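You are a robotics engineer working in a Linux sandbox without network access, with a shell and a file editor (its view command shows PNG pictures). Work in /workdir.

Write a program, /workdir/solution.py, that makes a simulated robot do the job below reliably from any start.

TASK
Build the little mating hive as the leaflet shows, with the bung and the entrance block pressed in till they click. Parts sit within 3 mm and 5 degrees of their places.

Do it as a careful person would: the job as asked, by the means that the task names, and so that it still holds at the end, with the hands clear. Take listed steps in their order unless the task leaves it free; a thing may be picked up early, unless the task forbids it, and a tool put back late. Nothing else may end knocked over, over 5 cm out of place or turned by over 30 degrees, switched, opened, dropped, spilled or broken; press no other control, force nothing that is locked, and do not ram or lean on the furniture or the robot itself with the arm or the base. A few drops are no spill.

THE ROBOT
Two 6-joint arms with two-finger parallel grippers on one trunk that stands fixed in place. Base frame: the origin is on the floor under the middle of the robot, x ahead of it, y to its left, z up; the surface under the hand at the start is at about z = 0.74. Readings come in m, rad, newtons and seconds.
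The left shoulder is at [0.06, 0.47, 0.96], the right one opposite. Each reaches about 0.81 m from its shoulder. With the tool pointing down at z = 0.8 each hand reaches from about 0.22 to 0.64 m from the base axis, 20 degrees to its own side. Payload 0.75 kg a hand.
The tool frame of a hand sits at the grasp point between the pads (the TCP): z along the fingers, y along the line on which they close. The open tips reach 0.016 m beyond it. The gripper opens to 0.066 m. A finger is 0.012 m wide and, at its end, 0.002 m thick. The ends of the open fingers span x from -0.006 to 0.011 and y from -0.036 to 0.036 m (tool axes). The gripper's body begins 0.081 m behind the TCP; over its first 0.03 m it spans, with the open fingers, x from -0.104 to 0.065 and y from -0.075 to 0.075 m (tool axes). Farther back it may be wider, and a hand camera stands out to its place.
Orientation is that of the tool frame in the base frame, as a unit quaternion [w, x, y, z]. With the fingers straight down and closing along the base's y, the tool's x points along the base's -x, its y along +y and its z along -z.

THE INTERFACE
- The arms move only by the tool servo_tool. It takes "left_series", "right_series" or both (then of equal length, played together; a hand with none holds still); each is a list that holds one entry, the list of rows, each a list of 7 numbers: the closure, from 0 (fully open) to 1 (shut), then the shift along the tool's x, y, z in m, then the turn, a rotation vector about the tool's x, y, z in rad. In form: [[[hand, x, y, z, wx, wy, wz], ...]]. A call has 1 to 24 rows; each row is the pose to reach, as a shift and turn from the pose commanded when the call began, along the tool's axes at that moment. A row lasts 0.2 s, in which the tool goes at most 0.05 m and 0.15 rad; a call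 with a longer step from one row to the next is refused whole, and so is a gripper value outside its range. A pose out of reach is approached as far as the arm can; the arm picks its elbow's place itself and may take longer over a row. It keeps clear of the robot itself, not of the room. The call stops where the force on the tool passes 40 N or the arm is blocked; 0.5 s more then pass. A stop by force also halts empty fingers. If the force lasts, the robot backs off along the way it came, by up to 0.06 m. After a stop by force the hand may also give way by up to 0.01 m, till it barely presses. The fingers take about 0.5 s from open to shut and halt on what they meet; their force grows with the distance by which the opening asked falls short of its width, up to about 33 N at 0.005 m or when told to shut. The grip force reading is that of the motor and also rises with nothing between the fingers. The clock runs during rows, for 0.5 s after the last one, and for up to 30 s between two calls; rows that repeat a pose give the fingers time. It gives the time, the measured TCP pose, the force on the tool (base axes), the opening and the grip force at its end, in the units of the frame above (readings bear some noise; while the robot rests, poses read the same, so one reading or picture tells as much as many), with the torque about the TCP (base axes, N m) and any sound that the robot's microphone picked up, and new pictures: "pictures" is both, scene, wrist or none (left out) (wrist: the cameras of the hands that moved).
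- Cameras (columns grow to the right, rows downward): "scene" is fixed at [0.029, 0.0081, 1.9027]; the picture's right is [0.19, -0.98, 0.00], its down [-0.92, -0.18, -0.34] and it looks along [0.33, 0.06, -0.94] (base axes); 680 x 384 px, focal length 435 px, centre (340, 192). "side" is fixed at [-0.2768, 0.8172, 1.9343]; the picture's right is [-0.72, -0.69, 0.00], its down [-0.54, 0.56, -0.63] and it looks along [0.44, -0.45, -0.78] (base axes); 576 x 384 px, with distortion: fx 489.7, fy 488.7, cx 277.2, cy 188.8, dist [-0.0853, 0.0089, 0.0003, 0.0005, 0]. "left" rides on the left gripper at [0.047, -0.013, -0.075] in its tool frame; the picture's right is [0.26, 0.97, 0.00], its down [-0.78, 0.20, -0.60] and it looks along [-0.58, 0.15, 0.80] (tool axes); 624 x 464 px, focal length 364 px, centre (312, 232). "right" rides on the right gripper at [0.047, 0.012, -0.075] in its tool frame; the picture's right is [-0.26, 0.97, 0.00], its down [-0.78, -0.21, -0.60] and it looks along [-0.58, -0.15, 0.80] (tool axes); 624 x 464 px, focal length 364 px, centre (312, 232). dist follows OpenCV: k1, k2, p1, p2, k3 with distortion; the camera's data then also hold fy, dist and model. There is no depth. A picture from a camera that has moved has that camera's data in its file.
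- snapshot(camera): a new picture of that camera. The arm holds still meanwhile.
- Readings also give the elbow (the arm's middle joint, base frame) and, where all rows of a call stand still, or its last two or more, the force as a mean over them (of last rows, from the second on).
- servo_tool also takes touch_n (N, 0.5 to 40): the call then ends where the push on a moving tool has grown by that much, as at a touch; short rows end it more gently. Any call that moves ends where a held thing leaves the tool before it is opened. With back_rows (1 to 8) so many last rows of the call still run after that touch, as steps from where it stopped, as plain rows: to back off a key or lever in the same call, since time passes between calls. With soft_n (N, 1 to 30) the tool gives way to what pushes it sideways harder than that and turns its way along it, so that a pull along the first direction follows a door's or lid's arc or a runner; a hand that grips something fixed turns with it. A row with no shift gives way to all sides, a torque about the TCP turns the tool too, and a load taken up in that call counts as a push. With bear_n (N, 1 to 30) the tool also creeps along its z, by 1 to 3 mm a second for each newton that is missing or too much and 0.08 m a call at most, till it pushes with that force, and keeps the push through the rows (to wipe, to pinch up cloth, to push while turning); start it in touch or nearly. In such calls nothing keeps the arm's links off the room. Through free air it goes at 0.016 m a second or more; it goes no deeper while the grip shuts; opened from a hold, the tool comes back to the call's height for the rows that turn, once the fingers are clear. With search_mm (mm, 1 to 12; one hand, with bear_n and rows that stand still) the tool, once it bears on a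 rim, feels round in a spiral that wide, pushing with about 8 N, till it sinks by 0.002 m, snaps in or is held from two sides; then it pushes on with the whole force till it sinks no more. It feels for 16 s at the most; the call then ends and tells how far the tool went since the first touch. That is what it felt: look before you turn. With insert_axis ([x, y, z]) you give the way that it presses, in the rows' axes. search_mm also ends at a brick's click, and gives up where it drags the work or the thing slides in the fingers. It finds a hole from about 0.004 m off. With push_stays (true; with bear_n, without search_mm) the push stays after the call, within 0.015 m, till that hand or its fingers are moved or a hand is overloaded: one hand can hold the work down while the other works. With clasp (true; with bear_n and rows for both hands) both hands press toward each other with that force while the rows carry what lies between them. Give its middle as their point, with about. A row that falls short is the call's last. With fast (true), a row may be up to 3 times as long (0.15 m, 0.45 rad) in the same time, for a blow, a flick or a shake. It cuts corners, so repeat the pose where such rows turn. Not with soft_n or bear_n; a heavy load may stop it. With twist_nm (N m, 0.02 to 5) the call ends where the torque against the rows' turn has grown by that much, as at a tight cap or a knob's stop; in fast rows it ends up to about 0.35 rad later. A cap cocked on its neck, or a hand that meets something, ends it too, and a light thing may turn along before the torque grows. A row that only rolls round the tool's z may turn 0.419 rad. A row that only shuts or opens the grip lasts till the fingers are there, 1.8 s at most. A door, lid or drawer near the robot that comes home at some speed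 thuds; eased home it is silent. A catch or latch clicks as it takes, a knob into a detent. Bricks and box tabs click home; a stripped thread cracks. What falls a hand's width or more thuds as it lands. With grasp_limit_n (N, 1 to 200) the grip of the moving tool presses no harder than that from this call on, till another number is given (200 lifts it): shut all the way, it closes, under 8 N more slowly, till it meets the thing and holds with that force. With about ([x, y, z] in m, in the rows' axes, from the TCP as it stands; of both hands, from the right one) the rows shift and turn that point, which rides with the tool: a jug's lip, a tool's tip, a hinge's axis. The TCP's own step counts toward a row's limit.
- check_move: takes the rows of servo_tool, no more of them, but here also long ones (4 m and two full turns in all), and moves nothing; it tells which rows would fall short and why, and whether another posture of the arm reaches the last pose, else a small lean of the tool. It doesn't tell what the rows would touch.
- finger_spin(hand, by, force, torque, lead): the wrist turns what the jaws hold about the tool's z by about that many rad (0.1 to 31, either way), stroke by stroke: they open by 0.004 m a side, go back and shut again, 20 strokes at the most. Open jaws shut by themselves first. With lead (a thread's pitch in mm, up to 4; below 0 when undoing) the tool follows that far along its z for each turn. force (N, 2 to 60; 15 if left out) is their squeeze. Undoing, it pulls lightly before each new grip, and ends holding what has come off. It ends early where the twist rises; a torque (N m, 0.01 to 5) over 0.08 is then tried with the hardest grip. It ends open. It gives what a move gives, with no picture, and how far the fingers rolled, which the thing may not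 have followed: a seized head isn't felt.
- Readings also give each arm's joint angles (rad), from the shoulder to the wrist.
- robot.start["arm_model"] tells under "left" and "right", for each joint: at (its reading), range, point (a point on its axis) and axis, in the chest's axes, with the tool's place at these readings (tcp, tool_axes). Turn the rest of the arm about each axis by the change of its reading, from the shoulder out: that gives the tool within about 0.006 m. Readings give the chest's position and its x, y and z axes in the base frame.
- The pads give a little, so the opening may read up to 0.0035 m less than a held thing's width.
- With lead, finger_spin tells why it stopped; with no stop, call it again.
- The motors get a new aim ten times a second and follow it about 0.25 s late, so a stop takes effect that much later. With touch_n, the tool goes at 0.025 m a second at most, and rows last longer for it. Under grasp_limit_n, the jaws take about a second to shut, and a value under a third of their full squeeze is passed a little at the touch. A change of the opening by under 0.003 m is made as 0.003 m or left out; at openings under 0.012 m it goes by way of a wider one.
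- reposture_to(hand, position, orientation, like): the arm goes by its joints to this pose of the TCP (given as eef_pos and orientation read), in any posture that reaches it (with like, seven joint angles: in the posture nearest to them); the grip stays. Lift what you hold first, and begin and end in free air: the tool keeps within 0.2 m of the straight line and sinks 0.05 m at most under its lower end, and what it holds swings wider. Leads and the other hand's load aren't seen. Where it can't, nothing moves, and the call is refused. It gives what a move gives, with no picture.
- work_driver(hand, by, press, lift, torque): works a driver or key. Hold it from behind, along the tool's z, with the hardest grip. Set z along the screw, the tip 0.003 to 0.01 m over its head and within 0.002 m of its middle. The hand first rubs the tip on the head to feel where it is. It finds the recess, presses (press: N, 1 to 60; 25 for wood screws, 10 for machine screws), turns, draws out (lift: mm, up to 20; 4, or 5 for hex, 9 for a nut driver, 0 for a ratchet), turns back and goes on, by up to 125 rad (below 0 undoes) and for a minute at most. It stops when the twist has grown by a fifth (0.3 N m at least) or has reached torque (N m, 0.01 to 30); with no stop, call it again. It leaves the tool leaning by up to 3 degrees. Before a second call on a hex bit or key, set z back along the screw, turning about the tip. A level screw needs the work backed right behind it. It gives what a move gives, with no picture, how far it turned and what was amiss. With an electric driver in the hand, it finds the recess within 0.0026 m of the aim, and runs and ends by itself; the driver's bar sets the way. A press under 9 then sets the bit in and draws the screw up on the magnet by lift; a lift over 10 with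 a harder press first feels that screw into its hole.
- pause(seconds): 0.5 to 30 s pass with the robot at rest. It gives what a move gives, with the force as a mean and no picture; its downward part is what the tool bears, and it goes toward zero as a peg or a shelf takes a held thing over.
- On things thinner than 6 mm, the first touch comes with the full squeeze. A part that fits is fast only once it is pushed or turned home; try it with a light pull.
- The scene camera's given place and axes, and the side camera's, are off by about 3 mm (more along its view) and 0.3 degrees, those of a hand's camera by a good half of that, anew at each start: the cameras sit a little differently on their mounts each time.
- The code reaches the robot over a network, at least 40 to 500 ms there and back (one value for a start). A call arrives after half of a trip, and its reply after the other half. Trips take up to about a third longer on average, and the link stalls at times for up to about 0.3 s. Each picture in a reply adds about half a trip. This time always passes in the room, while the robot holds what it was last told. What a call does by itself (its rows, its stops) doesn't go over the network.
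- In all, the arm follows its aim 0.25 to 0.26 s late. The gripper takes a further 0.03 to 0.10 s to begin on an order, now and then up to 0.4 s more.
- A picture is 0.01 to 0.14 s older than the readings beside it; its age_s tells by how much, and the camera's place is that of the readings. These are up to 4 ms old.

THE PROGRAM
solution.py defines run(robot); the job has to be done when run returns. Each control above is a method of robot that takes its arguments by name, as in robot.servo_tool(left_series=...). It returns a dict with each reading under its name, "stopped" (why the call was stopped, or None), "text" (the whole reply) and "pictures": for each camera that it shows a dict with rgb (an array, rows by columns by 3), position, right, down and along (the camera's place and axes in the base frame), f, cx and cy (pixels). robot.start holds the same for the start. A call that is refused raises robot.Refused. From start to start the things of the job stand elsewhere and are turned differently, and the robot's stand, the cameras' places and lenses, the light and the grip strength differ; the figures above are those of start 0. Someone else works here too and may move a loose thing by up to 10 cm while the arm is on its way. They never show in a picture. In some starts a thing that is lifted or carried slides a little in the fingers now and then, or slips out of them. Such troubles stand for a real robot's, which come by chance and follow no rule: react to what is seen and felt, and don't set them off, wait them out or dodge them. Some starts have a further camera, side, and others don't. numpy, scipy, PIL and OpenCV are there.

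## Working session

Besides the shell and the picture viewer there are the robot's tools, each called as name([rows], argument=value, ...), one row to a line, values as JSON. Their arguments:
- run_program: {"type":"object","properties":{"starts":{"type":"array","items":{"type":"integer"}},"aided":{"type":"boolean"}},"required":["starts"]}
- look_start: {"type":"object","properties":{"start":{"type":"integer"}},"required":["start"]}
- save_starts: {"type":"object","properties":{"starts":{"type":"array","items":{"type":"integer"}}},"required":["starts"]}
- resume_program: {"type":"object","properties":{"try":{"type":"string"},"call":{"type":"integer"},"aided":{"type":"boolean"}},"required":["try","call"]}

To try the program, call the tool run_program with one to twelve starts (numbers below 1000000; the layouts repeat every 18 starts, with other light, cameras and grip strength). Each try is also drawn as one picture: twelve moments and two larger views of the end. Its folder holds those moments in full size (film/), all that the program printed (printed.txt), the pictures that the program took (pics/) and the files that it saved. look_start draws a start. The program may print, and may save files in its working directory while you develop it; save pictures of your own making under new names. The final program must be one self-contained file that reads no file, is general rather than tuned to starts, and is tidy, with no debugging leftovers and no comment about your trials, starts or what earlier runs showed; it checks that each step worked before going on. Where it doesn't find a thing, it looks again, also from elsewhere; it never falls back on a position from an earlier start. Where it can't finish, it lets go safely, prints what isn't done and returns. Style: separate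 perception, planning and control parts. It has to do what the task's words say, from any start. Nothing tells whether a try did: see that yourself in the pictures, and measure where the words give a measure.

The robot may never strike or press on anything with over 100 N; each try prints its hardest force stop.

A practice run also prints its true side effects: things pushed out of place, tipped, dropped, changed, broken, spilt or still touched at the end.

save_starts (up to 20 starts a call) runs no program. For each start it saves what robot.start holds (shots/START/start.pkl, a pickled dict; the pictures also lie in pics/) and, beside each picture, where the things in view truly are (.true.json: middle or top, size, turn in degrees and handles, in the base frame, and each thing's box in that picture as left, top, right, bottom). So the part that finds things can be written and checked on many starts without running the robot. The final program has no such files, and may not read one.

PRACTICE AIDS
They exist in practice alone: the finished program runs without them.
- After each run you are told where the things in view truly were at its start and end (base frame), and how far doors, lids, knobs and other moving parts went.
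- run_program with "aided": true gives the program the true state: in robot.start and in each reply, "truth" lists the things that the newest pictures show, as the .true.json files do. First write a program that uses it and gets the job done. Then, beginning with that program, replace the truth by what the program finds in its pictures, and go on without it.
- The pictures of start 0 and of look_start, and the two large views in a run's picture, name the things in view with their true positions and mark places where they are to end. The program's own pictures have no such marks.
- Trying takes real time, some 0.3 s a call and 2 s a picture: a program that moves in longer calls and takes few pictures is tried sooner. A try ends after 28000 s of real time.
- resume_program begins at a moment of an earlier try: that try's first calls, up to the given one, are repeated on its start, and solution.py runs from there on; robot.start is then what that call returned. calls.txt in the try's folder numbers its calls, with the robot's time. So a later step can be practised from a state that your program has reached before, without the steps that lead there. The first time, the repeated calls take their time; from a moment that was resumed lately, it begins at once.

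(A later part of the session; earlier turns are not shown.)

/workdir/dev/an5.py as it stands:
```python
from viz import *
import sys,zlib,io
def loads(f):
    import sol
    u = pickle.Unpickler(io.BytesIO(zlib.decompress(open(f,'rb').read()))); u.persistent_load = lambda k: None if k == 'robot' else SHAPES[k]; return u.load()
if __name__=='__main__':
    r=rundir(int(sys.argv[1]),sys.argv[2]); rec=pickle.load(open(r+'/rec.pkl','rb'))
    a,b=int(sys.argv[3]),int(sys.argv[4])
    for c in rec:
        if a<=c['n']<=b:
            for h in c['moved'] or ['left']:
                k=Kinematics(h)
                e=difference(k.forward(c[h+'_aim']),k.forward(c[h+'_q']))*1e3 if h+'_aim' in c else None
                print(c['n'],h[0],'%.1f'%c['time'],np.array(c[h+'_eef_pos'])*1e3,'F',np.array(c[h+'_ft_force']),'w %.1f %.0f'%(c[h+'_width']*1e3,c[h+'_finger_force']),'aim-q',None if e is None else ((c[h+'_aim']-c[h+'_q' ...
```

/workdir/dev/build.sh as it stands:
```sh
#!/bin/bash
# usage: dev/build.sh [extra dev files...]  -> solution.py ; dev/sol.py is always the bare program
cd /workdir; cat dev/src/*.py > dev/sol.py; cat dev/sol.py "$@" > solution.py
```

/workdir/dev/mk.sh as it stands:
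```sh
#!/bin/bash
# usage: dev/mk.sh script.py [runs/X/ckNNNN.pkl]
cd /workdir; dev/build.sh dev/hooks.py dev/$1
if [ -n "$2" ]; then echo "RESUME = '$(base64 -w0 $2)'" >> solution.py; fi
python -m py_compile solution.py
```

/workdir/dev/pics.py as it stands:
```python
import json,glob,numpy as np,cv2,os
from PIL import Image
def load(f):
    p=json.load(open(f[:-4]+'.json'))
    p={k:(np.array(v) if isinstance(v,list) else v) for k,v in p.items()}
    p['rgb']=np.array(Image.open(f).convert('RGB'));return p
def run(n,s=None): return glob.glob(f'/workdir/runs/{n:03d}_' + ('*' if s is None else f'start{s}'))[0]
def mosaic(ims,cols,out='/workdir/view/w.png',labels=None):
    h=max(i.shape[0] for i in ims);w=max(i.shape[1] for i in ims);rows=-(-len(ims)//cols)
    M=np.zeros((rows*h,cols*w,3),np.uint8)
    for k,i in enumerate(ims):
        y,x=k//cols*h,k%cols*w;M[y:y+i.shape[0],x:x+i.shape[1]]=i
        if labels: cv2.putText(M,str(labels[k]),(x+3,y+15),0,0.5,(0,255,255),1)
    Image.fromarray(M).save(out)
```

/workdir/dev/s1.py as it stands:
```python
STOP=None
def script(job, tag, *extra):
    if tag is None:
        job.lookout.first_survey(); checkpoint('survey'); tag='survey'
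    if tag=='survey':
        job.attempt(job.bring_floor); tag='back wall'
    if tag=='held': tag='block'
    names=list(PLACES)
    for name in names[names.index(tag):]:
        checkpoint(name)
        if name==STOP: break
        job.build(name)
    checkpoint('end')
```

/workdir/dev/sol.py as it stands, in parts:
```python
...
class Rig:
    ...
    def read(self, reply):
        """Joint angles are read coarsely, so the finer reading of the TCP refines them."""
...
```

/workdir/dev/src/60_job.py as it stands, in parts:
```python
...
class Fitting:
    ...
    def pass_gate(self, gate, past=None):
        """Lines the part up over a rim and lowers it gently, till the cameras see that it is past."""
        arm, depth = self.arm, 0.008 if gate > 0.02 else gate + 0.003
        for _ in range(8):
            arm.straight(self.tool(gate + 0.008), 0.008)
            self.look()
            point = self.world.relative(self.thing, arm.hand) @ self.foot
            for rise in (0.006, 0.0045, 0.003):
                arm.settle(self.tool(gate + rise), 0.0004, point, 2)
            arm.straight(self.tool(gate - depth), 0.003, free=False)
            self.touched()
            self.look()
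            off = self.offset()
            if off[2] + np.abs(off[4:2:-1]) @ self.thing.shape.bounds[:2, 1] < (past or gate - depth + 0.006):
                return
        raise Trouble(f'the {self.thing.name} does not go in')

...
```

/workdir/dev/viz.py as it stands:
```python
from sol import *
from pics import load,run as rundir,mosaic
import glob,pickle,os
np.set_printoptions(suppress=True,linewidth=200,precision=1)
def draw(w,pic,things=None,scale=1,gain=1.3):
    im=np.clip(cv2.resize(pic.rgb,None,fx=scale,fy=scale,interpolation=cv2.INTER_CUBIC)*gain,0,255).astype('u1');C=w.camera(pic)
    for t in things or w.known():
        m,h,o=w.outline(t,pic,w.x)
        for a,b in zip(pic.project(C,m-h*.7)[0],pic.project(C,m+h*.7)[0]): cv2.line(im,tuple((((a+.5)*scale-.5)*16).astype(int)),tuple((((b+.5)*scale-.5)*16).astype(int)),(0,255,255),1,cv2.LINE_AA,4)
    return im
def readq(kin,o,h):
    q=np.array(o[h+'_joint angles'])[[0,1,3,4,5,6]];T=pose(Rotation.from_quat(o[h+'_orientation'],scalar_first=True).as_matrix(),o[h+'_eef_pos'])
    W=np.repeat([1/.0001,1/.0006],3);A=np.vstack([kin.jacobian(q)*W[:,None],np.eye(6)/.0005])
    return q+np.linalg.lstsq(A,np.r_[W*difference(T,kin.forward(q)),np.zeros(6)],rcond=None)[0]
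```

```bash
cd /workdir; cut -c1-220 runs/021_start1/log.txt | head -70; cd dev; python an5.py 21 1 660 690
```

```text
643 0s  CHECKPOINT bung
643 0s  build bung
643 0s   locate left bung
645 970s    fit bung [645] 0.98 chi 2/4 0.98x40
645 970s   pick left bung
648 977s    fit bung [648] 0.99 chi 1/4 0.99x39
651 981s    close err [-0.7  0.3 -0.  -0.7  0.3  0.6] lean 0 q [-48  55 184   0  75 -49]
652 982s    width 30.2
655 984s    fit bung [655] 0.93 chi 0/5 0.93x31
655 984s    held moved [-0.1 -0.1 -0.3  0.  -0.9 -0.1] w 30.2
660 994s   fit floor [659, 660] 0.87 chi 4/19 0.92x189 0.34x7 0.97x12 0.83x125
660 994s   fit bung [659, 660] 0.87 chi 1/7 0.87x40
660 994s   held moved [-0.1 -0.   0.2  0.6  0.2 -0. ] w 30.2
660 994s   offset [-3.5  3.1 40.5  0.7 20.  -2.7] +- [0.14, 0.2, 0.14, 5.74, 4.98, 17.11]
660 994s   pass_gate
663 997s    fit floor [662, 663] 0.85 chi 6/19 0.90x188 0.39x7 0.98x12 0.80x115
663 997s    fit bung [662, 663] 0.81 chi 3/7 0.81x40
663 997s    held moved [-0.1  0.   0.1 -1.1 -1.7  0. ] w 30.2
663 997s    offset [-0.7 -1.3 14.1  1.4 -2.6 -0.1] +- [0.12, 0.18, 0.13, 4.49, 3.8, 17.08]
670 1004s    fit floor [669, 670] 0.86 chi 12/18 0.90x187 0.46x7 0.97x12 0.82x107
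670 1004s    fit bung [669, 670] 0.81 chi 4/6 0.81x38
670 1004s    held moved [ -0.2  -0.   -0.5 -16.9  -9.7  -0.1] w 30.2
670 1004s    offset [-0.8  0.6  5.8 25.2 -9.2  5.7] +- [0.14, 0.19, 0.15, 6.16, 4.78, 20.04]
673 1006s    fit floor [672, 673] 0.72 chi 9/18 0.91x187 0.44x7 0.89x12 0.43x114
673 1006s    fit bung [672, 673] 0.84 chi 4/7 0.84x38
673 1006s    held moved [-0.   0.  -0.1 -1.7 -3.8  0. ] w 30.1
673 1006s    offset [-0.3 -0.6 14.5  6.9 -0.3  7. ] +- [0.11, 0.17, 0.14, 4.76, 3.59, 20.04]
681 1013s    fit floor [680, 681] 0.77 chi 8/16 0.89x186 0.13x6 0.53x12 0.65x104
681 1013s    fit bung [680, 681] 0.77 chi 1/6 0.77x37
681 1013s    held moved [ 0.  -0.  -0.3 -2.5 -7.4 -0.1] w 30.1
681 1013s    offset [-0.6  0.6  6.  12.  -4.  -0.1] +- [0.14, 0.19, 0.16, 6.08, 4.77, 22.62]
684 1016s    FAIL floor [683, 684] 0.70 chi 4/15 0.89x186 0.38x6 0.92x12 0.39x114
684 1016s    FAIL floor [683, 684] 0.69 chi 3/15 0.89x186 0.39x6 0.93x12 0.39x114
684 1016s    TROUBLE in pass_gate the hive is not where it was
684 1016s   TROUBLE in build the hive is not where it was
684 1016s  Traceback (most recent call last):
  File "solution.py", line 2031, in run
    try: script(D.job, tag, *extra)
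         ~~~~~~^^^^^^^^^^^^^^^^^^^^
  File "solution.py", line 2052, in script
    job.build(name)
    ~~~~~~~~~^^^^^^
  File "solution.py", line 1995, in g
    try: return f(s, *a, **k)
                ~^^^^^^^^^^^^
  File "solution.py", line 1765, in build
    {'block': BlockFitting, 'bung': BungFitting}.get(name, Fitting)(self, thing).fit()
    ~~~~~~~~~~~~~~~~~~~~~~~~~~~~~~~~~~~~~~~~~~~~~~~~~~~~~~~~~~~~~~~~~~~~~~~~~~~~~~~~^^
  File "solution.py", line 1877, in fit
    self.pass_gate(self.gates[0], 0.006)
    ~~~~~~~~~~~~~~^^^^^^^^^^^^^^^^^^^^^^
  File "solution.py", line 1995, in g
    try: return f(s, *a, **k)
                ~^^^^^^^^^^^^
  File "solution.py", line 1813, in pass_gate
    self.look()
    ~~~~~~~~~^^
  File "solution.py", line 2014, in look
    r = _look(s, *a, **k); log('offset', s.offset() * 1e3, '+-', (s.world.spread(s.thing, s.floor, s.foot) * 1e3).round(2).tolist()); return r
  File "solution.py", line 1800, in look
    raise Trouble('the hive is not where it was')
sol.Trouble: the hive is not where it was

684 1016s  CHECKPOINT crash
661 l 996.9 [317.7 155.6 896.4] F [ 1.  -3.9  7.1] w 30.2 33 aim-q [ -6   9  14   9 -19  -5] [-1  1  1  1 -1 -1]  
664 l 999.1 [317.3 154.9 895.7] F [-10.4  13.8  -2.1] w 30.2 33 aim-q [  0  10  -3   1 -14   4] [ 1  1 -1 -1  1  1]  
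665 l 1000.0 [317.2 153.9 895.1] F [-9.9 14.  -1.1] w 30.2 33 aim-q [ -1   7  -1  -1 -14   4] [ 1  1 -1 -1  1  1]  
666 l 1000.9 [317.2 154.1 894. ] F [ 2.9 -3.5  6.7] w 30.2 33 aim-q [ -2   7  15   3 -21   0] [ 1  1  1 -1 -1  1]  
667 l 1001.8 [317.4 154.  893.5] F [ 1.7 -3.4  7.1] w 30.2 33 aim-q [ -7  10  14   7 -20  -3] [-1  1  1  1 -1 -1]  
668 l 1003.5 [319.1 154.  887.2] F [ 2.7 -2.6 21.7] w 30.2 33 aim-q [ -4  24  21   7 -32  -3] [-1  1  1  1 -1  1]  
671 l 1006.0 [317.6 153.9 896.1] F [  0.7   1.1 -11.2] w 30.1 33 aim-q [ -2 -28 -11   2  -2  -7] [ 1 -1 -1 -1  1  1]  
674 l 1008.1 [317.6 154.  895.2] F [-9.5 13.2 -0.9] w 30.1 33 aim-q [-3 12 -9  7 -8 -9] [ 1  1 -1 -1  1 -1]  
675 l 1009.0 [317.7 153.5 894.3] F [-10.6  13.2  -1.6] w 30.1 33 aim-q [ -8  10  -8  13 -15  -9] [-1  1 -1  1 -1 -1]  
676 l 1009.9 [317.6 153.2 893.2] F [ 2.4 -3.4  6.2] w 30.1 32 aim-q [ -8   9   9  10 -16  -6] [-1  1  1  1 -1 -1]  
677 l 1010.8 [318.8 154.1 892.7] F [ 1.4 -5.1  6.4] w 30.1 33 aim-q [ -3  11   9   2 -16   3] [-1  1  1 -1 -1  1]  
678 l 1011.7 [318.1 154.1 891.7] F [ 3.5 -2.1  6.3] w 30.1 33 aim-q [  0  11   7   6 -14  -4] [ 1  1  1 -1 -1  1]  
679 l 1013.3 [318.2 152.7 887. ] F [ 4.1 -4.5 21.6] w 30.1 33 aim-q [ -1  28  14  11 -29  -8] [ 1  1  1  1 -1 -1]  
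682 l 1015.9 [318.3 151.6 896.7] F [  0.6   1.2 -11.3] w 30.1 33 aim-q [  1 -33  -3   3  -9   0] [ 1 -1 -1 -1  1  1]  
```

```bash
cd /workdir && python - <<'E'
p='dev/src/60_job.py'; s=open(p).read()
s=s.replace("""            if off[2] + np.abs(off[4:2:-1]) @ self.thing.shape.bounds[:2, 1] < (past or gate - depth + 0.006):""","""            if off[2] + (past is None) * np.abs(off[4:2:-1]) @ self.thing.shape.bounds[:2, 1] < (past or gate - depth + 0.006):""")
s=s.replace("self.pass_gate(self.gates[0], 0.006)","self.pass_gate(self.gates[0], 0.0068)")
open(p,'w').write(s)
E
dev/mk.sh s1.py runs/020_start1/ck0643.pkl
```

```text
(no output)
```

resume_program(try="020_start1", call=643)

```text
start 1: the program ran to its end; ended at 1105 s after 102 calls; force stops 0; side effects: none; picture: runs/022_start1/film.png
truly, at the start (base frame, m): hive floor middle [0.479, 0.13, 0.81], turned -115.0 degrees; blue back wall middle [0.591, 0.481, 0.798], turned -84.0 degrees; white end wall middle [0.476, 0.537, 0.798], turned -84.0 degrees; white end wall middle [0.491, 0.402, 0.798], turned -84.0 degrees; yellow front wall middle [0.543, 0.476, 0.798], turned -84.0 degrees; green feeder middle [0.29, 0.137, 0.788], turned -26.0 degrees; white queen excluder middle [0.252, -0.309, 0.801], turned -96.0 degrees; small comb frame middle [0.272, -0.122, 0.805], turned -96.0 degrees; small comb frame middle [0.267, -0.169, 0.805], turned -96.0 degrees; small comb frame middle [0.262, -0.216, 0.805], turned -96.0 degrees; small comb frame middle [0.257, -0.263, 0.805], turned -96.0 degrees; crown board middle [0.306, 0.462, 0.751], turned -74.0 degrees; red hive roof middle [0.494, -0.193, 0.763], turned 177.0 degrees; red entrance block middle [0.219, 0.242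, 0.748], turned -69.0 degrees; feed hole bung middle [0.296, 0.255, 0.751], turned 28.0 degrees; comb holder middle [0.262, -0.216, 0.788], turned -96.0 degrees
truly, at the end (base frame, m): hive floor middle [0.386, 0.199, 0.81], turned -156.0 degrees; blue back wall middle [0.413, 0.134, 0.806], turned -156.0 degrees; white end wall middle [0.294, 0.142, 0.806], turned -66.0 degrees; yellow front wall middle [0.369, 0.236, 0.806], turned -156.0 degrees; crown board middle [0.391, 0.187, 0.867], turned -156.0 degrees; red hive roof middle [0.392, 0.185, 0.885], turned -156.0 degrees; red entrance block middle [0.364, 0.247, 0.764], turned -156.0 degrees; feed hole bung middle [0.32, 0.155, 0.868], turned 26.0 degrees; comb holder middle [0.262, -0.216, 0.788], turned -96.0 degrees; board holder middle [0.537, 0.475, 0.751], turned -84.0 degrees; mating hive leaflet middle [0.752, 0.06, 0.873], turned -93.0 degrees
```

```bash
cd /workdir && cut -c1-220 runs/022_start1/log.txt | sed -n '10,200p'
```

```text
654 983s    held moved [ 0.2 -0.1  0.1  7.3 -1.3 -0. ] w 30.2
659 993s   fit floor [658, 659] 0.86 chi 4/19 0.91x189 0.41x7 1.00x12 0.81x126
659 993s   fit bung [658, 659] 0.88 chi 1/7 0.88x40
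659 993s   held moved [-0.1  0.   0.2  1.2  0.8 -0. ] w 30.2
659 993s   offset [-4.7  2.4 40.4  4.  13.6  3.5] +- [0.14, 0.2, 0.13, 5.59, 4.88, 17.11]
659 993s   pass_gate
662 996s    fit floor [661, 662] 0.87 chi 4/19 0.91x188 0.43x7 1.00x12 0.82x116
662 996s    fit bung [661, 662] 0.78 chi 5/7 0.78x40
662 996s    held moved [-0.   0.   0.1 -1.5  0.9  0. ] w 30.2
662 996s    offset [ 0.2 -0.7 15.7  2.5  4.  -6.8] +- [0.12, 0.17, 0.13, 4.5, 3.81, 17.08]
671 1004s    fit floor [670, 671] 0.87 chi 13/18 0.90x188 0.46x7 1.00x12 0.83x104
671 1004s    fit bung [670, 671] 0.75 chi 6/6 0.75x38
671 1004s    held moved [ -0.2  -0.   -0.7 -24.8 -10.3   0. ] w 30.2
671 1004s    offset [-0.9  0.8  5.9 31.9 -4.3  2. ] +- [0.14, 0.19, 0.15, 6.02, 4.8, 20.04]
678 1014s   !! None ['heard: snap'] ['heard']
679 1015s     press 672 [-355.6   -8.7  884. ] [  2.5 -13.7   6.3] [-301.2  118.7  936.3] [-7.9 -2.9 -3.5] 
679 1015s     press 673 [-355.6   -8.4  883.6] [  2.2 -11.1  11.3] [-301.2  118.7  936.6] [-7.4 -3.  -2.5] 
679 1015s     press 674 [-355.8   -8.5  883.3] [ 0.5  1.4 17.1] [-301.3  118.9  936.8] [-7.5 -3.7 -2.9] 
679 1015s     press 675 [-355.6   -8.5  883. ] [ 1.1 -4.  17.1] [-301.3  118.9  937. ] [-6.5 -2.5 -3.1] 
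679 1015s     press 676 [-355.7   -8.7  882.8] [-0.9  3.4 21.5] [-301.3  118.9  937.3] [-6.2 -2.7 -2. ] 
679 1015s     press 677 [-355.6   -8.6  882.2] [-0.8  4.9 23.2] [-301.3  118.9  937.5] [-6.5 -2.5 -3. ] 
679 1015s     press 678 [-355.7   -8.7  879.8] [-2.8  8.3 22.9] [-301.4  118.8  937.7] [-6.4 -1.8 -2.8] snap
679 1015s     press 679 [-355.3   -8.6  879.3] [ 1.7 -5.2 -4.5] [-301.4  118.8  937.9] [-5.9 -2.5 -2.7] 
679 1015s   release
679 1015s    let_go left bung floor
684 1019s    fit bung [683, 684] 0.88 chi 3/22 0.95x73 0.89x187 0.05x5 0.96x12 0.84x106
684 1019s  CHECKPOINT roof
684 1019s  build roof
684 1019s   locate right roof
686 1024s    fit roof [686] 0.86 chi 5/6 0.86x149
686 1024s   pick right roof
688 1030s    fit roof [688] 0.77 chi 8/5 0.77x83
690 1032s    fit roof [690] 0.75 chi 6/5 0.75x82
692 1035s    close err [-0.5  0.   0.2 -1.5  0.9 -7.1] lean 40 q [  80   58  191 -131   51  197]
693 1036s    width 21.6
696 1039s    fit roof [696] 0.82 chi 10/5 0.82x43
696 1039s    held moved [-0.9  0.9 -1.4  8.5 -5.9 20.7] w 21.6
696 1039s   pass_on roof
703 1057s    fit roof [702, 703] 0.81 chi 6/11 0.81x159
703 1057s    held moved [-0.   0.  -0.6 -1.8  4.6 -0.4] w 21.6
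706 1059s    fit roof [705, 706] 0.85 chi 9/11 0.85x157
706 1059s    held moved [ 0.2  0.  -0.2  0.6 -0.1 -0.7] w 21.6
708 1062s    close err [ 0.4 -0.9 -1.6 -1.3 -4.8 -3.2] lean 20 q [ 97  28 158  26  98 243]
709 1063s    width 21.6
715 1072s   fit floor [714, 715] 0.93 chi 6/6 0.95x135 0.60x30 1.00x9 0.97x41
715 1072s   fit roof [714, 715] 0.79 chi 10/10 0.79x167
715 1072s   held moved [ 0.7 -0.6 -2.1 22.9  2.3  4.5] w 21.6
715 1072s   offset [  0.   -1.6  46.7  15.9 -12.4  12.2] +- [0.33, 0.49, 0.28, 2.06, 1.55, 1.75]
715 1072s   pass_gate
718 1075s    fit floor [717, 718] 0.94 chi 1/6 0.96x119 0.66x29 1.00x6 1.00x31
718 1075s    fit roof [717, 718] 0.74 chi 8/10 0.74x167
718 1075s    held moved [ 0.2 -0.  -0.   0.7  0.5  0. ] w 21.6
718 1075s    offset [ 1.8  0.5 28.2  1.4 -5.2 -4.4] +- [0.26, 0.39, 0.27, 1.71, 1.3, 1.4]
727 1084s    fit floor [726, 727] 0.90 chi 1/5 0.93x101 0.52x14 1.00x5
727 1084s    fit roof [726, 727] 0.74 chi 2/10 0.74x172
727 1084s    held moved [ 0.4 -0.  -0.7  1.1 -7.7  2.1] w 21.6
727 1084s    offset [ 1.3 -0.2  2.   9.3  2.3 -1.8] +- [0.29, 0.43, 0.34, 2.1, 1.72, 1.74]
730 1087s    fit floor [729, 730] 0.92 chi 5/6 0.94x118 0.66x29 1.00x5 1.00x31
730 1087s    FAIL roof [729, 730] 0.64 chi 8/10 0.64x165
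730 1087s    fit roof [729, 730] 0.75 chi 7/10 0.75x165
730 1087s    fit roof [729, 730] 0.77 chi 11/10 0.77x165
730 1087s    fit roof [729, 730] 0.73 chi 10/10 0.73x166
730 1087s    FAIL roof [729, 730] 0.31 chi 5/11 0.31x147
730 1087s    FAIL roof [729, 730] 0.35 chi 6/11 0.35x183
730 1087s    held moved [ -1.   -0.4   0.4 -17.9   1.6   5.6] w 21.6
730 1087s    offset [ -0.5  -1.6  26.3 -14.3  -3.7  -7.7] +- [0.29, 0.41, 0.29, 2.01, 1.61, 1.65]
739 1098s    fit floor [738, 739] 0.91 chi 1/5 0.95x101 0.41x13 1.00x5
739 1098s    fit roof [738, 739] 0.75 chi 8/10 0.75x172
739 1098s    held moved [ 0.9 -0.4 -0.7  1.2 -2.4 -4.7] w 21.6
739 1098s    offset [ 0.1  0.4  1.8  6.   4.7 -1.3] +- [0.29, 0.43, 0.34, 2.09, 1.76, 1.74]
740 1100s   release
740 1100s    let_go left roof floor
745 1104s    fit roof [744, 745] 0.87 chi 14/17 0.85x217 0.95x98 0.38x13 1.00x5
745 1104s  CHECKPOINT end
```

View /workdir/runs/022_start1/film.png

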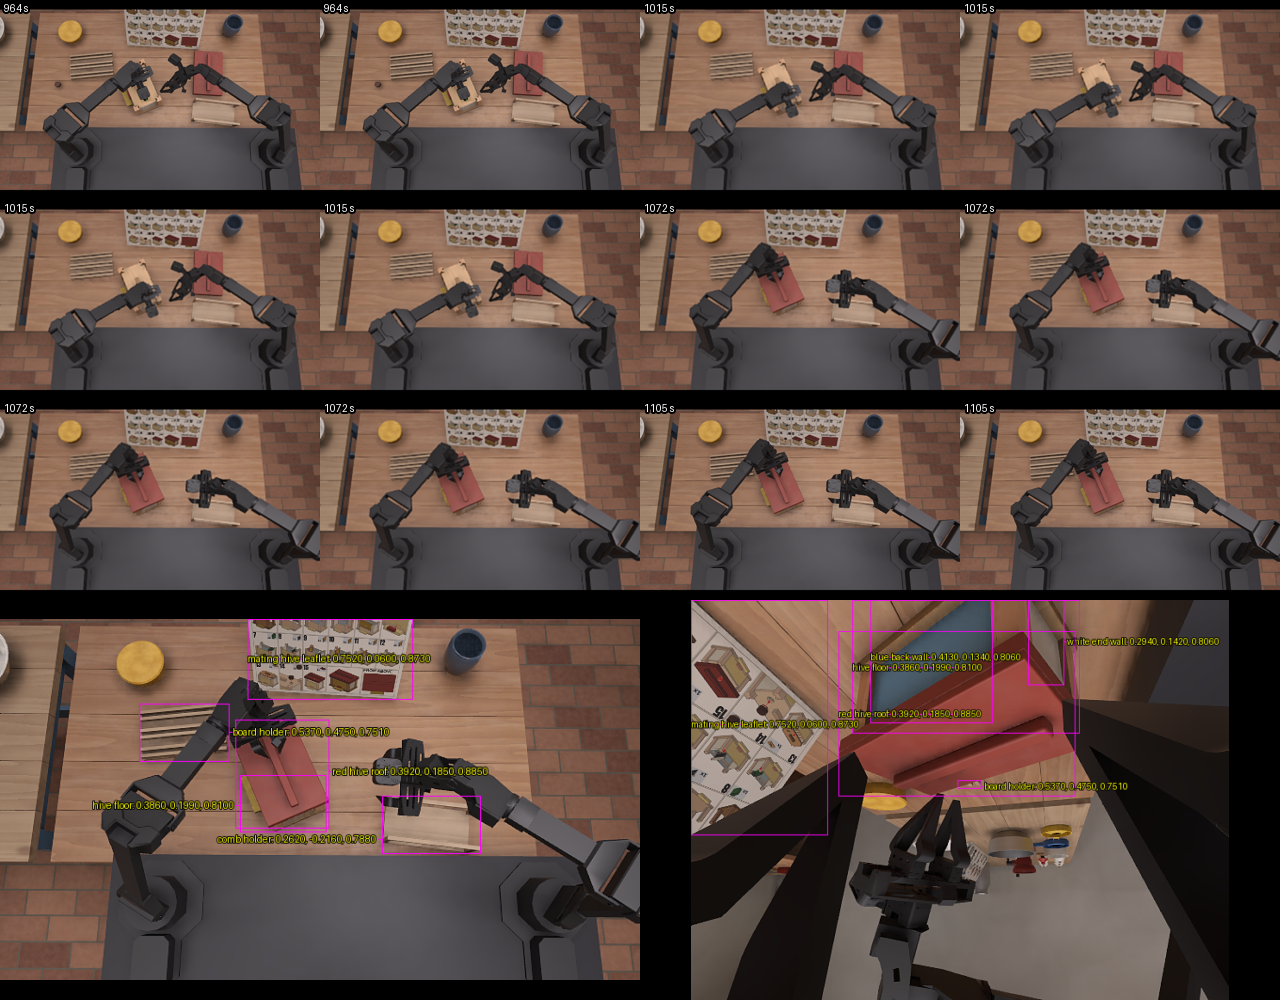

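```bash
cd /workdir
ls start0 start0/pics shots | head -50; python - <<'E'
import json
d=json.load(open('/workdir/shots/0/pics/000_scene.true.json')) if __import__('os').path.exists('/workdir/shots/0/pics/000_scene.true.json') else None
print(d if d is None else [ (t) for t in (d if isinstance(d,list) else d.get('things',d))][:30])
E
grep -n "fit feeder\|CHECKPOINT" runs/020_start1/log.txt | head -20; sed -n '/CHECKPOINT excluder/,/CHECKPOINT frame 1/p' runs/020_start1/log.txt | cut -c1-170 | tail -32
```

```text
shots:
0
1
10
11
12
13
14
15
16
17
2
22
25
3
4
40
43
5
6
7
8
9

start0:
pics

start0/pics:
000_left.json
000_left.png
000_right.json
000_right.png
000_scene.json
000_scene.png
000_side.json
000_side.png
[{'name': 'hive floor', 'centre': [0.555, 0.15, 0.81], 'size': [0.25, 0.186, 0.14], 'yaw': -141.0, 'tilt': 0, 'foot_top_z': [0.74, 0.88], 'box': [290, 83, 377, 198]}, {'name': 'blue back wall', 'centre': [0.607, 0.489, 0.798], 'size': [0.196, 0.017, 0.1], 'yaw': -89.0, 'tilt': 0, 'foot_top_z': [0.748, 0.848], 'box': [176, 92, 252, 120]}, {'name': 'white end wall', 'centre': [0.497, 0.554, 0.798], 'size': [0.102, 0.009, 0.1], 'yaw': -89.0, 'tilt': 0, 'foot_top_z': [0.748, 0.848], 'box': [157, 126, 204, 149]}, {'name': 'white end wall', 'centre': [0.501, 0.418, 0.798], 'size': [0.102, 0.009, 0.1], 'yaw': -89.0, 'tilt': 0, 'foot_top_z': [0.748, 0.848], 'box': [205, 133, 231, 149]}, {'name': 'yellow front wall', 'centre': [0.559, 0.488, 0.798], 'size': [0.196, 0.1, 0.017], 'yaw': -89.0, 'tilt': 90, 'foot_top_z': [0.748, 0.848], 'box': [170, 109, 243, 135]}, {'name': 'green feeder', 'centre': [0.326, 0.023, 0.788], 'size': [0.04, 0.088, 0.096], 'yaw': 17.0, 'tilt': 0, 'foot_top_z': [0.74, 0.836], 'box': [339, 220, 374, 245]}, {'name': 'white queen excluder', 'centre':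 [0.35, -0.269, 0.801], 'size': [0.012, 0.108, 0.097], 'yaw': -86.0, 'tilt': 0, 'foot_top_z': [0.753, 0.85], 'box': [464, 225, 477, 263]}, {'name': 'small comb frame', 'centre': [0.336, -0.081, 0.805], 'size': [0.016, 0.108, 0.09], 'yaw': -86.0, 'tilt': 0, 'foot_top_z': [0.76, 0.85], 'box': [391, 209, 404, 252]}, {'name': 'small comb frame', 'centre': [0.339, -0.128, 0.805], 'size': [0.016, 0.108, 0.09], 'yaw': -86.0, 'tilt': 0, 'foot_top_z': [0.76, 0.85], 'box': [409, 216, 422, 254]}, {'name': 'small comb frame', 'centre': [0.343, -0.175, 0.805], 'size': [0.016, 0.108, 0.09], 'yaw': -86.0, 'tilt': 0, 'foot_top_z': [0.76, 0.85], 'box': [426, 213, 441, 256]}, {'name': 'small comb frame', 'centre': [0.346, -0.222, 0.805], 'size': [0.016, 0.108, 0.09], 'yaw': -86.0, 'tilt': 0, 'foot_top_z': [0.76, 0.85], 'box': [444, 216, 459, 258]}, {'name': 'crown board', 'centre': [0.376, 0.511, 0.751], 'size': [0.222, 0.128, 0.022], 'yaw': 82.0, 'tilt': 0, 'foot_top_z': [0.74, 0.762], 'box': [149, 158, 232, 218]}, {'name': 'red hive roof', 'centre': [0.628, -0.236, 0.763], 'size': [0.257, 0.163, 0.046], 'yaw': -98.0, 'tilt': 0, 'foot_top_z': [0.74, 0.786], 'box': [411, 114, 513, 188]}, {'name': 'red entrance block', 'centre': [0.299, 0.298, 0.748], 'size': [0.048, 0.016, 0.025], 'yaw': -77.0, 'tilt': 90, 'foot_top_z': [0.74, 0.756], 'box': [245, 221, 264, 232]}, {'name': 'feed hole bung', 'centre': [0.347, 0.189, 0.751], 'size': [0.032, 0.031, 0.022], 'yaw': -40.0, 'tilt': 0, 'foot_top_z': [0.74, 0.761], 'box': [291, 210, 303, 223]}, {'name': 'comb holder', 'centre': [0.343, -0.175, 0.788], 'size': [0.236, 0.116, 0.096], 'yaw': -86.0, 'tilt': 0, 'foot_top_z': [0.74, 0.836], 'box': [384, 208, 483, 270]}]
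1:221 0s  CHECKPOINT block
25:249 398s  CHECKPOINT feeder
28:252 406s    fit feeder [252] 0.92 chi 11/6 0.92x83
30:254 409s    fit feeder [254] 0.83 chi 4/6 0.83x77
33:260 416s    fit feeder [260] 0.89 chi 1/6 0.89x67
36:265 430s   fit feeder [264, 265] 0.91 chi 5/10 0.91x118
41:268 433s    fit feeder [267, 268] 0.79 chi 13/10 0.79x107
45:277 440s    fit feeder [276, 277] 0.83 chi 6/10 0.83x108
50:280 444s    fit feeder [279, 280] 0.89 chi 3/7 0.89x90
54:289 452s    fit feeder [288, 289] 0.91 chi 1/7 0.91x85
59:295 458s    fit feeder [294, 295] 0.87 chi 17/21 0.83x95 0.92x84 0.90x90 1.00x11 0.88x119
60:295 458s  CHECKPOINT excluder
102:354 544s  CHECKPOINT frame 1
144:415 636s  CHECKPOINT frame 2
193:486 738s  CHECKPOINT frame 3
236:548 826s  CHECKPOINT frame 4
278:608 920s  CHECKPOINT crown
305:643 964s  CHECKPOINT bung
360:675 1009s  CHECKPOINT crash
314 501s    fit excluder [313, 314] 0.93 chi 2/11 0.93x85
314 501s    held moved [-0.3 -0.  -0.2  3.3  3.9  3. ] w 10.8
317 502s    fit excluder [316, 317] 0.93 chi 11/10 0.93x86
317 502s    held moved [-0.3 -0.  -0.2 -0.  -0.3 -1.2] w 10.8
320 506s    close err [-0.6  0.7  0.9 -0.9 -0.5 -0.1] lean 22 q [ 90  30 144  37 118 209]
321 508s    width 10.8
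327 516s   fit floor [326, 327] 0.94 chi 22/21 0.94x317 0.97x135 0.98x20 1.00x27 0.93x83 0.90x1 0.81x21
327 516s   fit excluder [326, 327] 0.84 chi 8/7 0.84x84
327 516s   held moved [ 1.  -0.1 -3.6 -0.7 -4.2  2.4] w 10.8
327 516s   offset [ -1.6   2.4 132.2   9.6   5.8  -5.3] +- [0.14, 0.25, 0.15, 2.86, 1.39, 2.14]
327 516s   pass_gate
330 519s    fit floor [329, 330] 0.94 chi 4/20 0.95x324 0.96x129 1.00x13 1.00x29 0.93x57 0.64x1 0.76x25
330 519s    fit excluder [329, 330] 0.86 chi 3/7 0.86x83
330 519s    held moved [-0.   0.   0.2  0.1  1.  -0.1] w 10.8
330 519s    offset [ -0.2  -0.1 105.6  -1.4  -0.1  -2.2] +- [0.1, 0.18, 0.12, 2.11, 1.05, 1.61]
336 524s    fit floor [335, 336] 0.94 chi 2/20 0.95x319 0.97x119 0.97x13 1.00x28 0.93x48 0.74x30
336 524s    fit excluder [335, 336] 0.90 chi 1/7 0.90x81
336 524s    held moved [-0.   0.1  0.2  0.5 -0.2 -1. ] w 10.8
336 524s    offset [ 0.2  0.6 92.1 -1.6  2.2  1.8] +- [0.13, 0.23, 0.15, 2.91, 1.21, 2.16]
336 524s   pass_gate
339 528s    fit floor [338, 339] 0.94 chi 9/21 0.96x299 0.98x64 0.98x10 1.00x36 0.90x62 0.76x37
339 528s    fit excluder [338, 339] 0.97 chi 0/6 0.97x54
339 528s    held moved [ 0.1 -0.   0.  -0.2 -0.9  0.1] w 10.8
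339 528s    offset [-0.5  0.7 26.9 -2.   2.5  7.3] +- [0.12, 0.21, 0.14, 2.53, 1.07, 1.79]
348 538s    fit floor [347, 348] 0.92 chi 6/16 0.94x273 0.86x50 1.00x10 1.00x34 0.97x43 0.80x63
348 538s    fit excluder [347, 348] 0.98 chi 1/7 0.98x39
348 538s    held moved [-0.2  0.1  0.4 -4.1 -9.  -2.9] w 10.8
348 538s    offset [ 0.2 -0.6 -0.4 -1.4  0.3 -0.1] +- [0.21, 0.54, 0.29, 8.91, 1.74, 3.27]
349 540s   release
349 540s    let_go left excluder floor
354 544s    fit excluder [353, 354] 0.88 chi 12/24 0.96x57 0.95x283 0.84x45 0.95x17 0.95x42 0.95x98 0.42x79
354 544s  CHECKPOINT frame 1
```

View /workdir/start0/pics/000_scene.png

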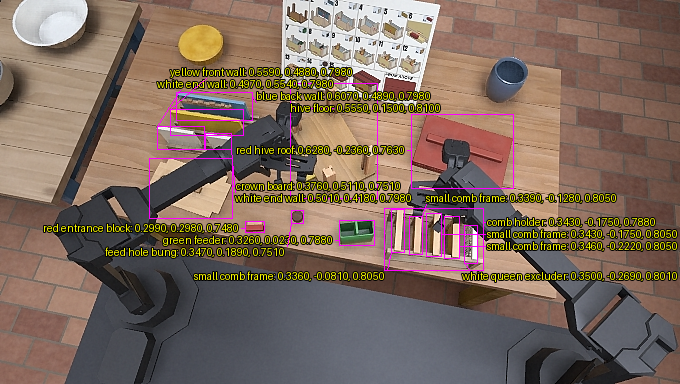

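```bash
cd /workdir && ls view runs/005_start12/pics | tr '\n' ' ' | sed 's/[^ ]*\.json//g'; cat dev/zoom.py; ls runs/003_start12/pics runs/004_start12/pics runs/002_start7/pics| grep png | tr '\n' ' '
```

```text
runs/005_start12/pics:  000_left.png  000_right.png  000_scene.png  000_side.png  003_left.png  006_left.png  009_left.png  012_left.png  016_left.png  020_left.png  023_left.png  026_left.png  030_left.png  033_left.png  037_left.png  042_left.png  046_left.png  051_left.png  054_left.png  056_left.png  060_left.png  064_left.png  068_left.png  071_left.png  077_left.png  080_left.png  084_left.png  089_left.png  095_left.png  098_left.png  101_left.png  103_left.png  107_left.png  110_left.png  117_left.png  120_left.png  124_left.png  127_left.png  133_left.png  137_left.png  141_left.png  146_right.png  148_right.png  152_right.png  154_right.png  156_right.png  159_right.png  162_right.png  165_right.png  169_right.png  172_right.png  175_right.png  178_right.png  182_right.png  184_right.png  186_right.png  190_right.png  view: scenes0.png scenes1.png scenes2.png w.png w0.png w1.png w2.png import sys; sys.path.insert(0,'/workdir/dev')
from pics import *
def crop(n,name,cx,cy,r,size=480,gain=1.0):
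    f=glob.glob(run(n)+f'/pics/{name}*.png')[0]
    im=load(f)['rgb'];s=size/(2*r)
    M=np.array([[s,0,-(cx-r)*s+0.5*s-0.5],[0,s,-(cy-r)*s+0.5*s-0.5]])
    o=np.clip(cv2.warpAffine(im,M,(size,size),flags=cv2.INTER_CUBIC)*gain,0,255).astype('u1')
    st=20 if r<110 else 50
    for u in range(int(np.ceil((cx-r)/st))*st,cx+r,st): x=int((u-cx+r)*s);cv2.line(o,(x,size-6),(x,size),(0,255,255));cv2.putText(o,str(u),(x-10,size-9),0,0.35,(0,255,255))
    for u in range(int(np.ceil((cy-r)/st))*st,cy+r,st): x=int((u-cy+r)*s);cv2.line(o,(size-6,x),(size,x),(0,255,255));cv2.putText(o,str(u),(size-30,x+4),0,0.35,(0,255,255))
    return o
if __name__=='__main__':
    n=int(sys.argv[1]);specs=[a.split(',') for a in sys.argv[2:]]
    mosaic([crop(n,s[0],*map(int,s[1:4]),gain=float(s[4]) if len(s)>4 else 1.2) for s in specs],3 if len(specs)!=4 else 2,labels=[s[0] for s in specs])
000_left.png 000_right.png 000_scene.png 000_side.png 000_left.png 000_right.png 000_scene.png 000_side.png 000_left.png 000_right.png 000_scene.png 000_side.png 005_left.png 007_left.png 010_left.png 012_left.png 015_left.png 017_left.png 020_left.png 022_left.png 025_left.png 027_left.png 030_left.png 032_left.png 039_right.png 042_right.png 044_right.png 047_right.png 049_right.png 052_right.png 
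```

```bash
cd /workdir/dev && python - <<'E'
from pics import *
fs=[f for f in sorted(glob.glob('/workdir/runs/002_start7/pics/*.png')) if '000_' not in f]
mosaic([cv2.resize(np.array(Image.open(f).convert('RGB')),(312,232),interpolation=cv2.INTER_AREA) for f in fs],6,labels=[os.path.basename(f)[:3] for f in fs])
E
```

```text
Traceback (most recent call last):
  File "<stdin>", line 3, in <module>
  File "/workdir/dev/pics.py", line 9, in mosaic
    h=max(i.shape[0] for i in ims);w=max(i.shape[1] for i in ims);rows=-(-len(ims)//cols)
ValueError: max() iterable argument is empty
```

View /workdir/view/w.png

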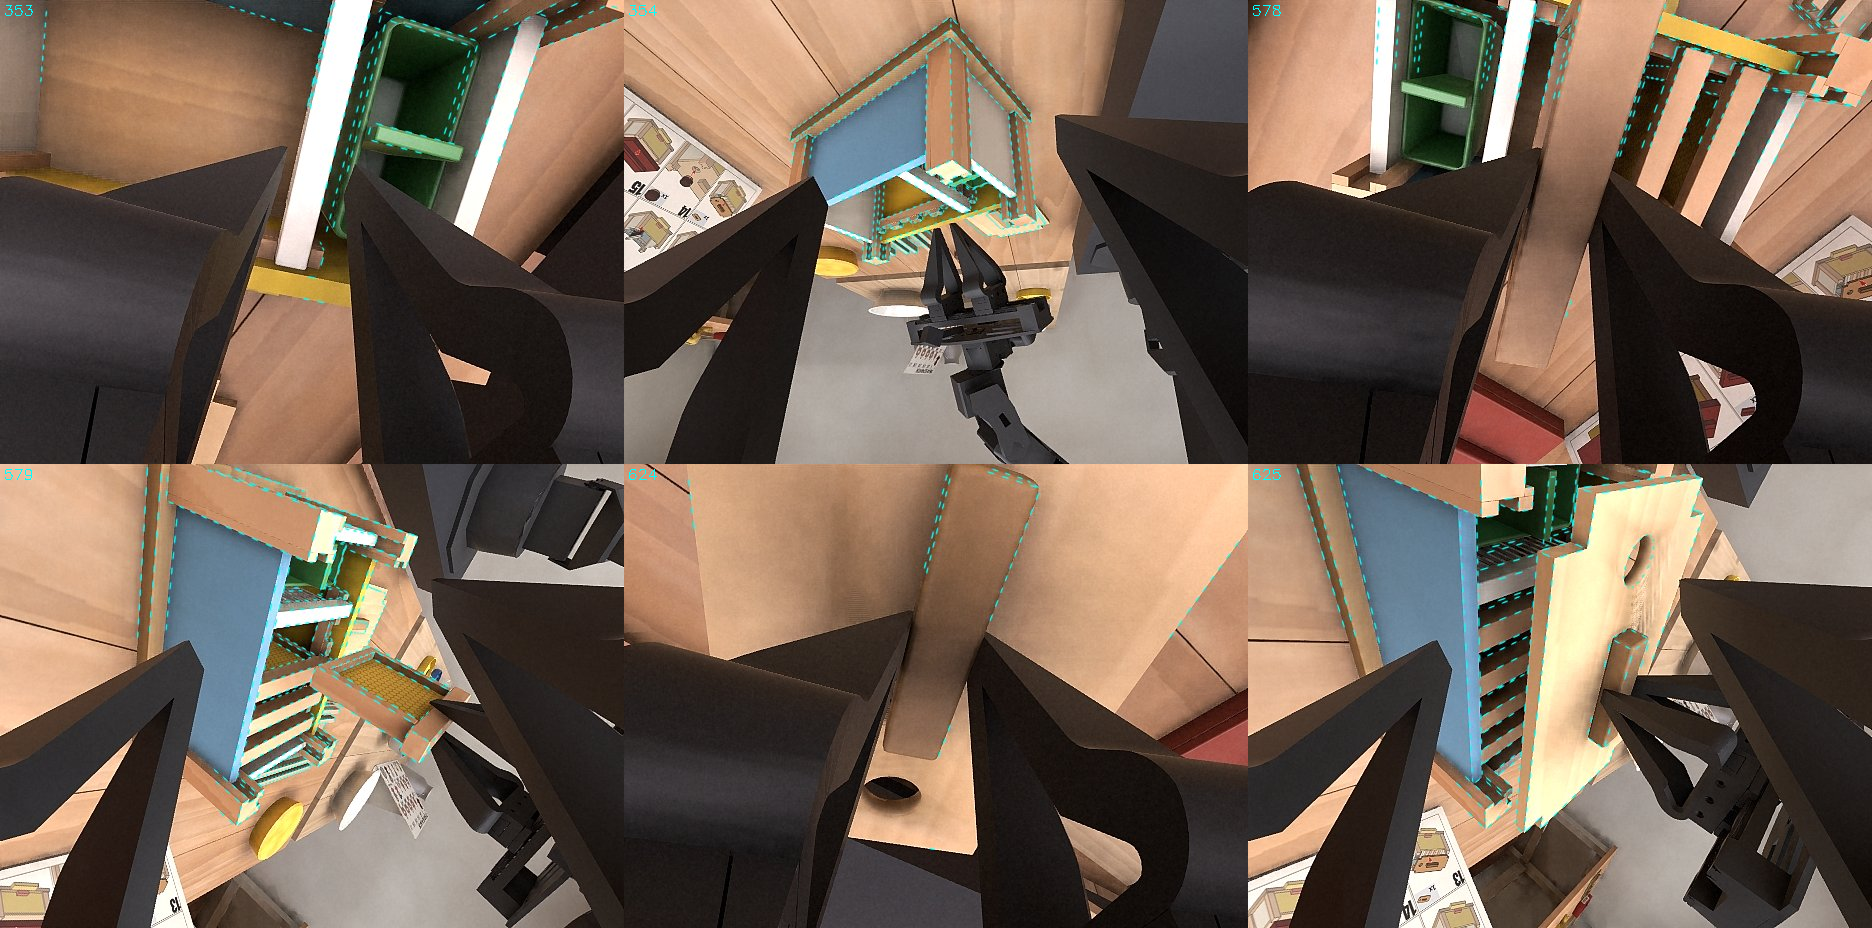

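```bash
cd /workdir/dev && python - <<'E'
from pics import *
fs=[f for f in sorted(glob.glob('/workdir/runs/004_start12/pics/*.png')) if '000_' not in f]
mosaic([cv2.resize(np.array(Image.open(f).convert('RGB')),(208,155),interpolation=cv2.INTER_AREA) for f in fs],6,labels=[os.path.basename(f)[:3] for f in fs])
E
```

```text
(no output)
```

View /workdir/view/w.png

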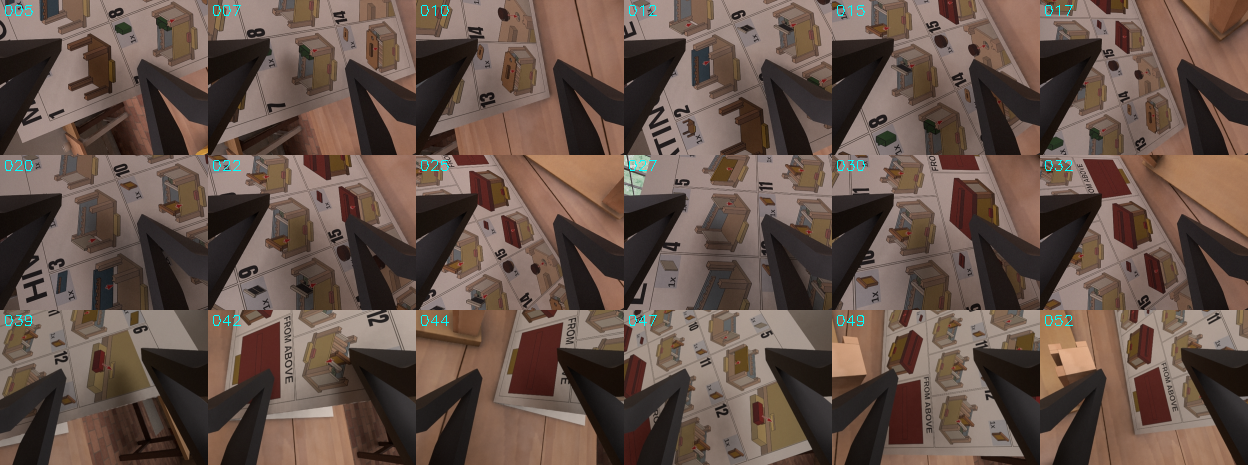

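```bash
cd /workdir/dev && python - <<'E'
from pics import *
def crop(name,cx,cy,r,size=760):
    im=load(f'/workdir/runs/004_start12/pics/{name}_left.png')['rgb'];s=size/(2*r)
    M=np.array([[s,0,-(cx-r)*s+0.5*s-0.5],[0,s,-(cy-r)*s+0.5*s-0.5]])
    o=cv2.warpAffine(im,M,(size,size),flags=cv2.INTER_CUBIC).astype('f4')
    o=np.clip(o/np.percentile(o,95,axis=(0,1))*235,0,255).astype('u1')
    return np.ascontiguousarray(np.rot90(o,-1))
mosaic([crop('007',335,190,95),crop('015',250,195,95)],2)
E
```

```text
(no output)
```

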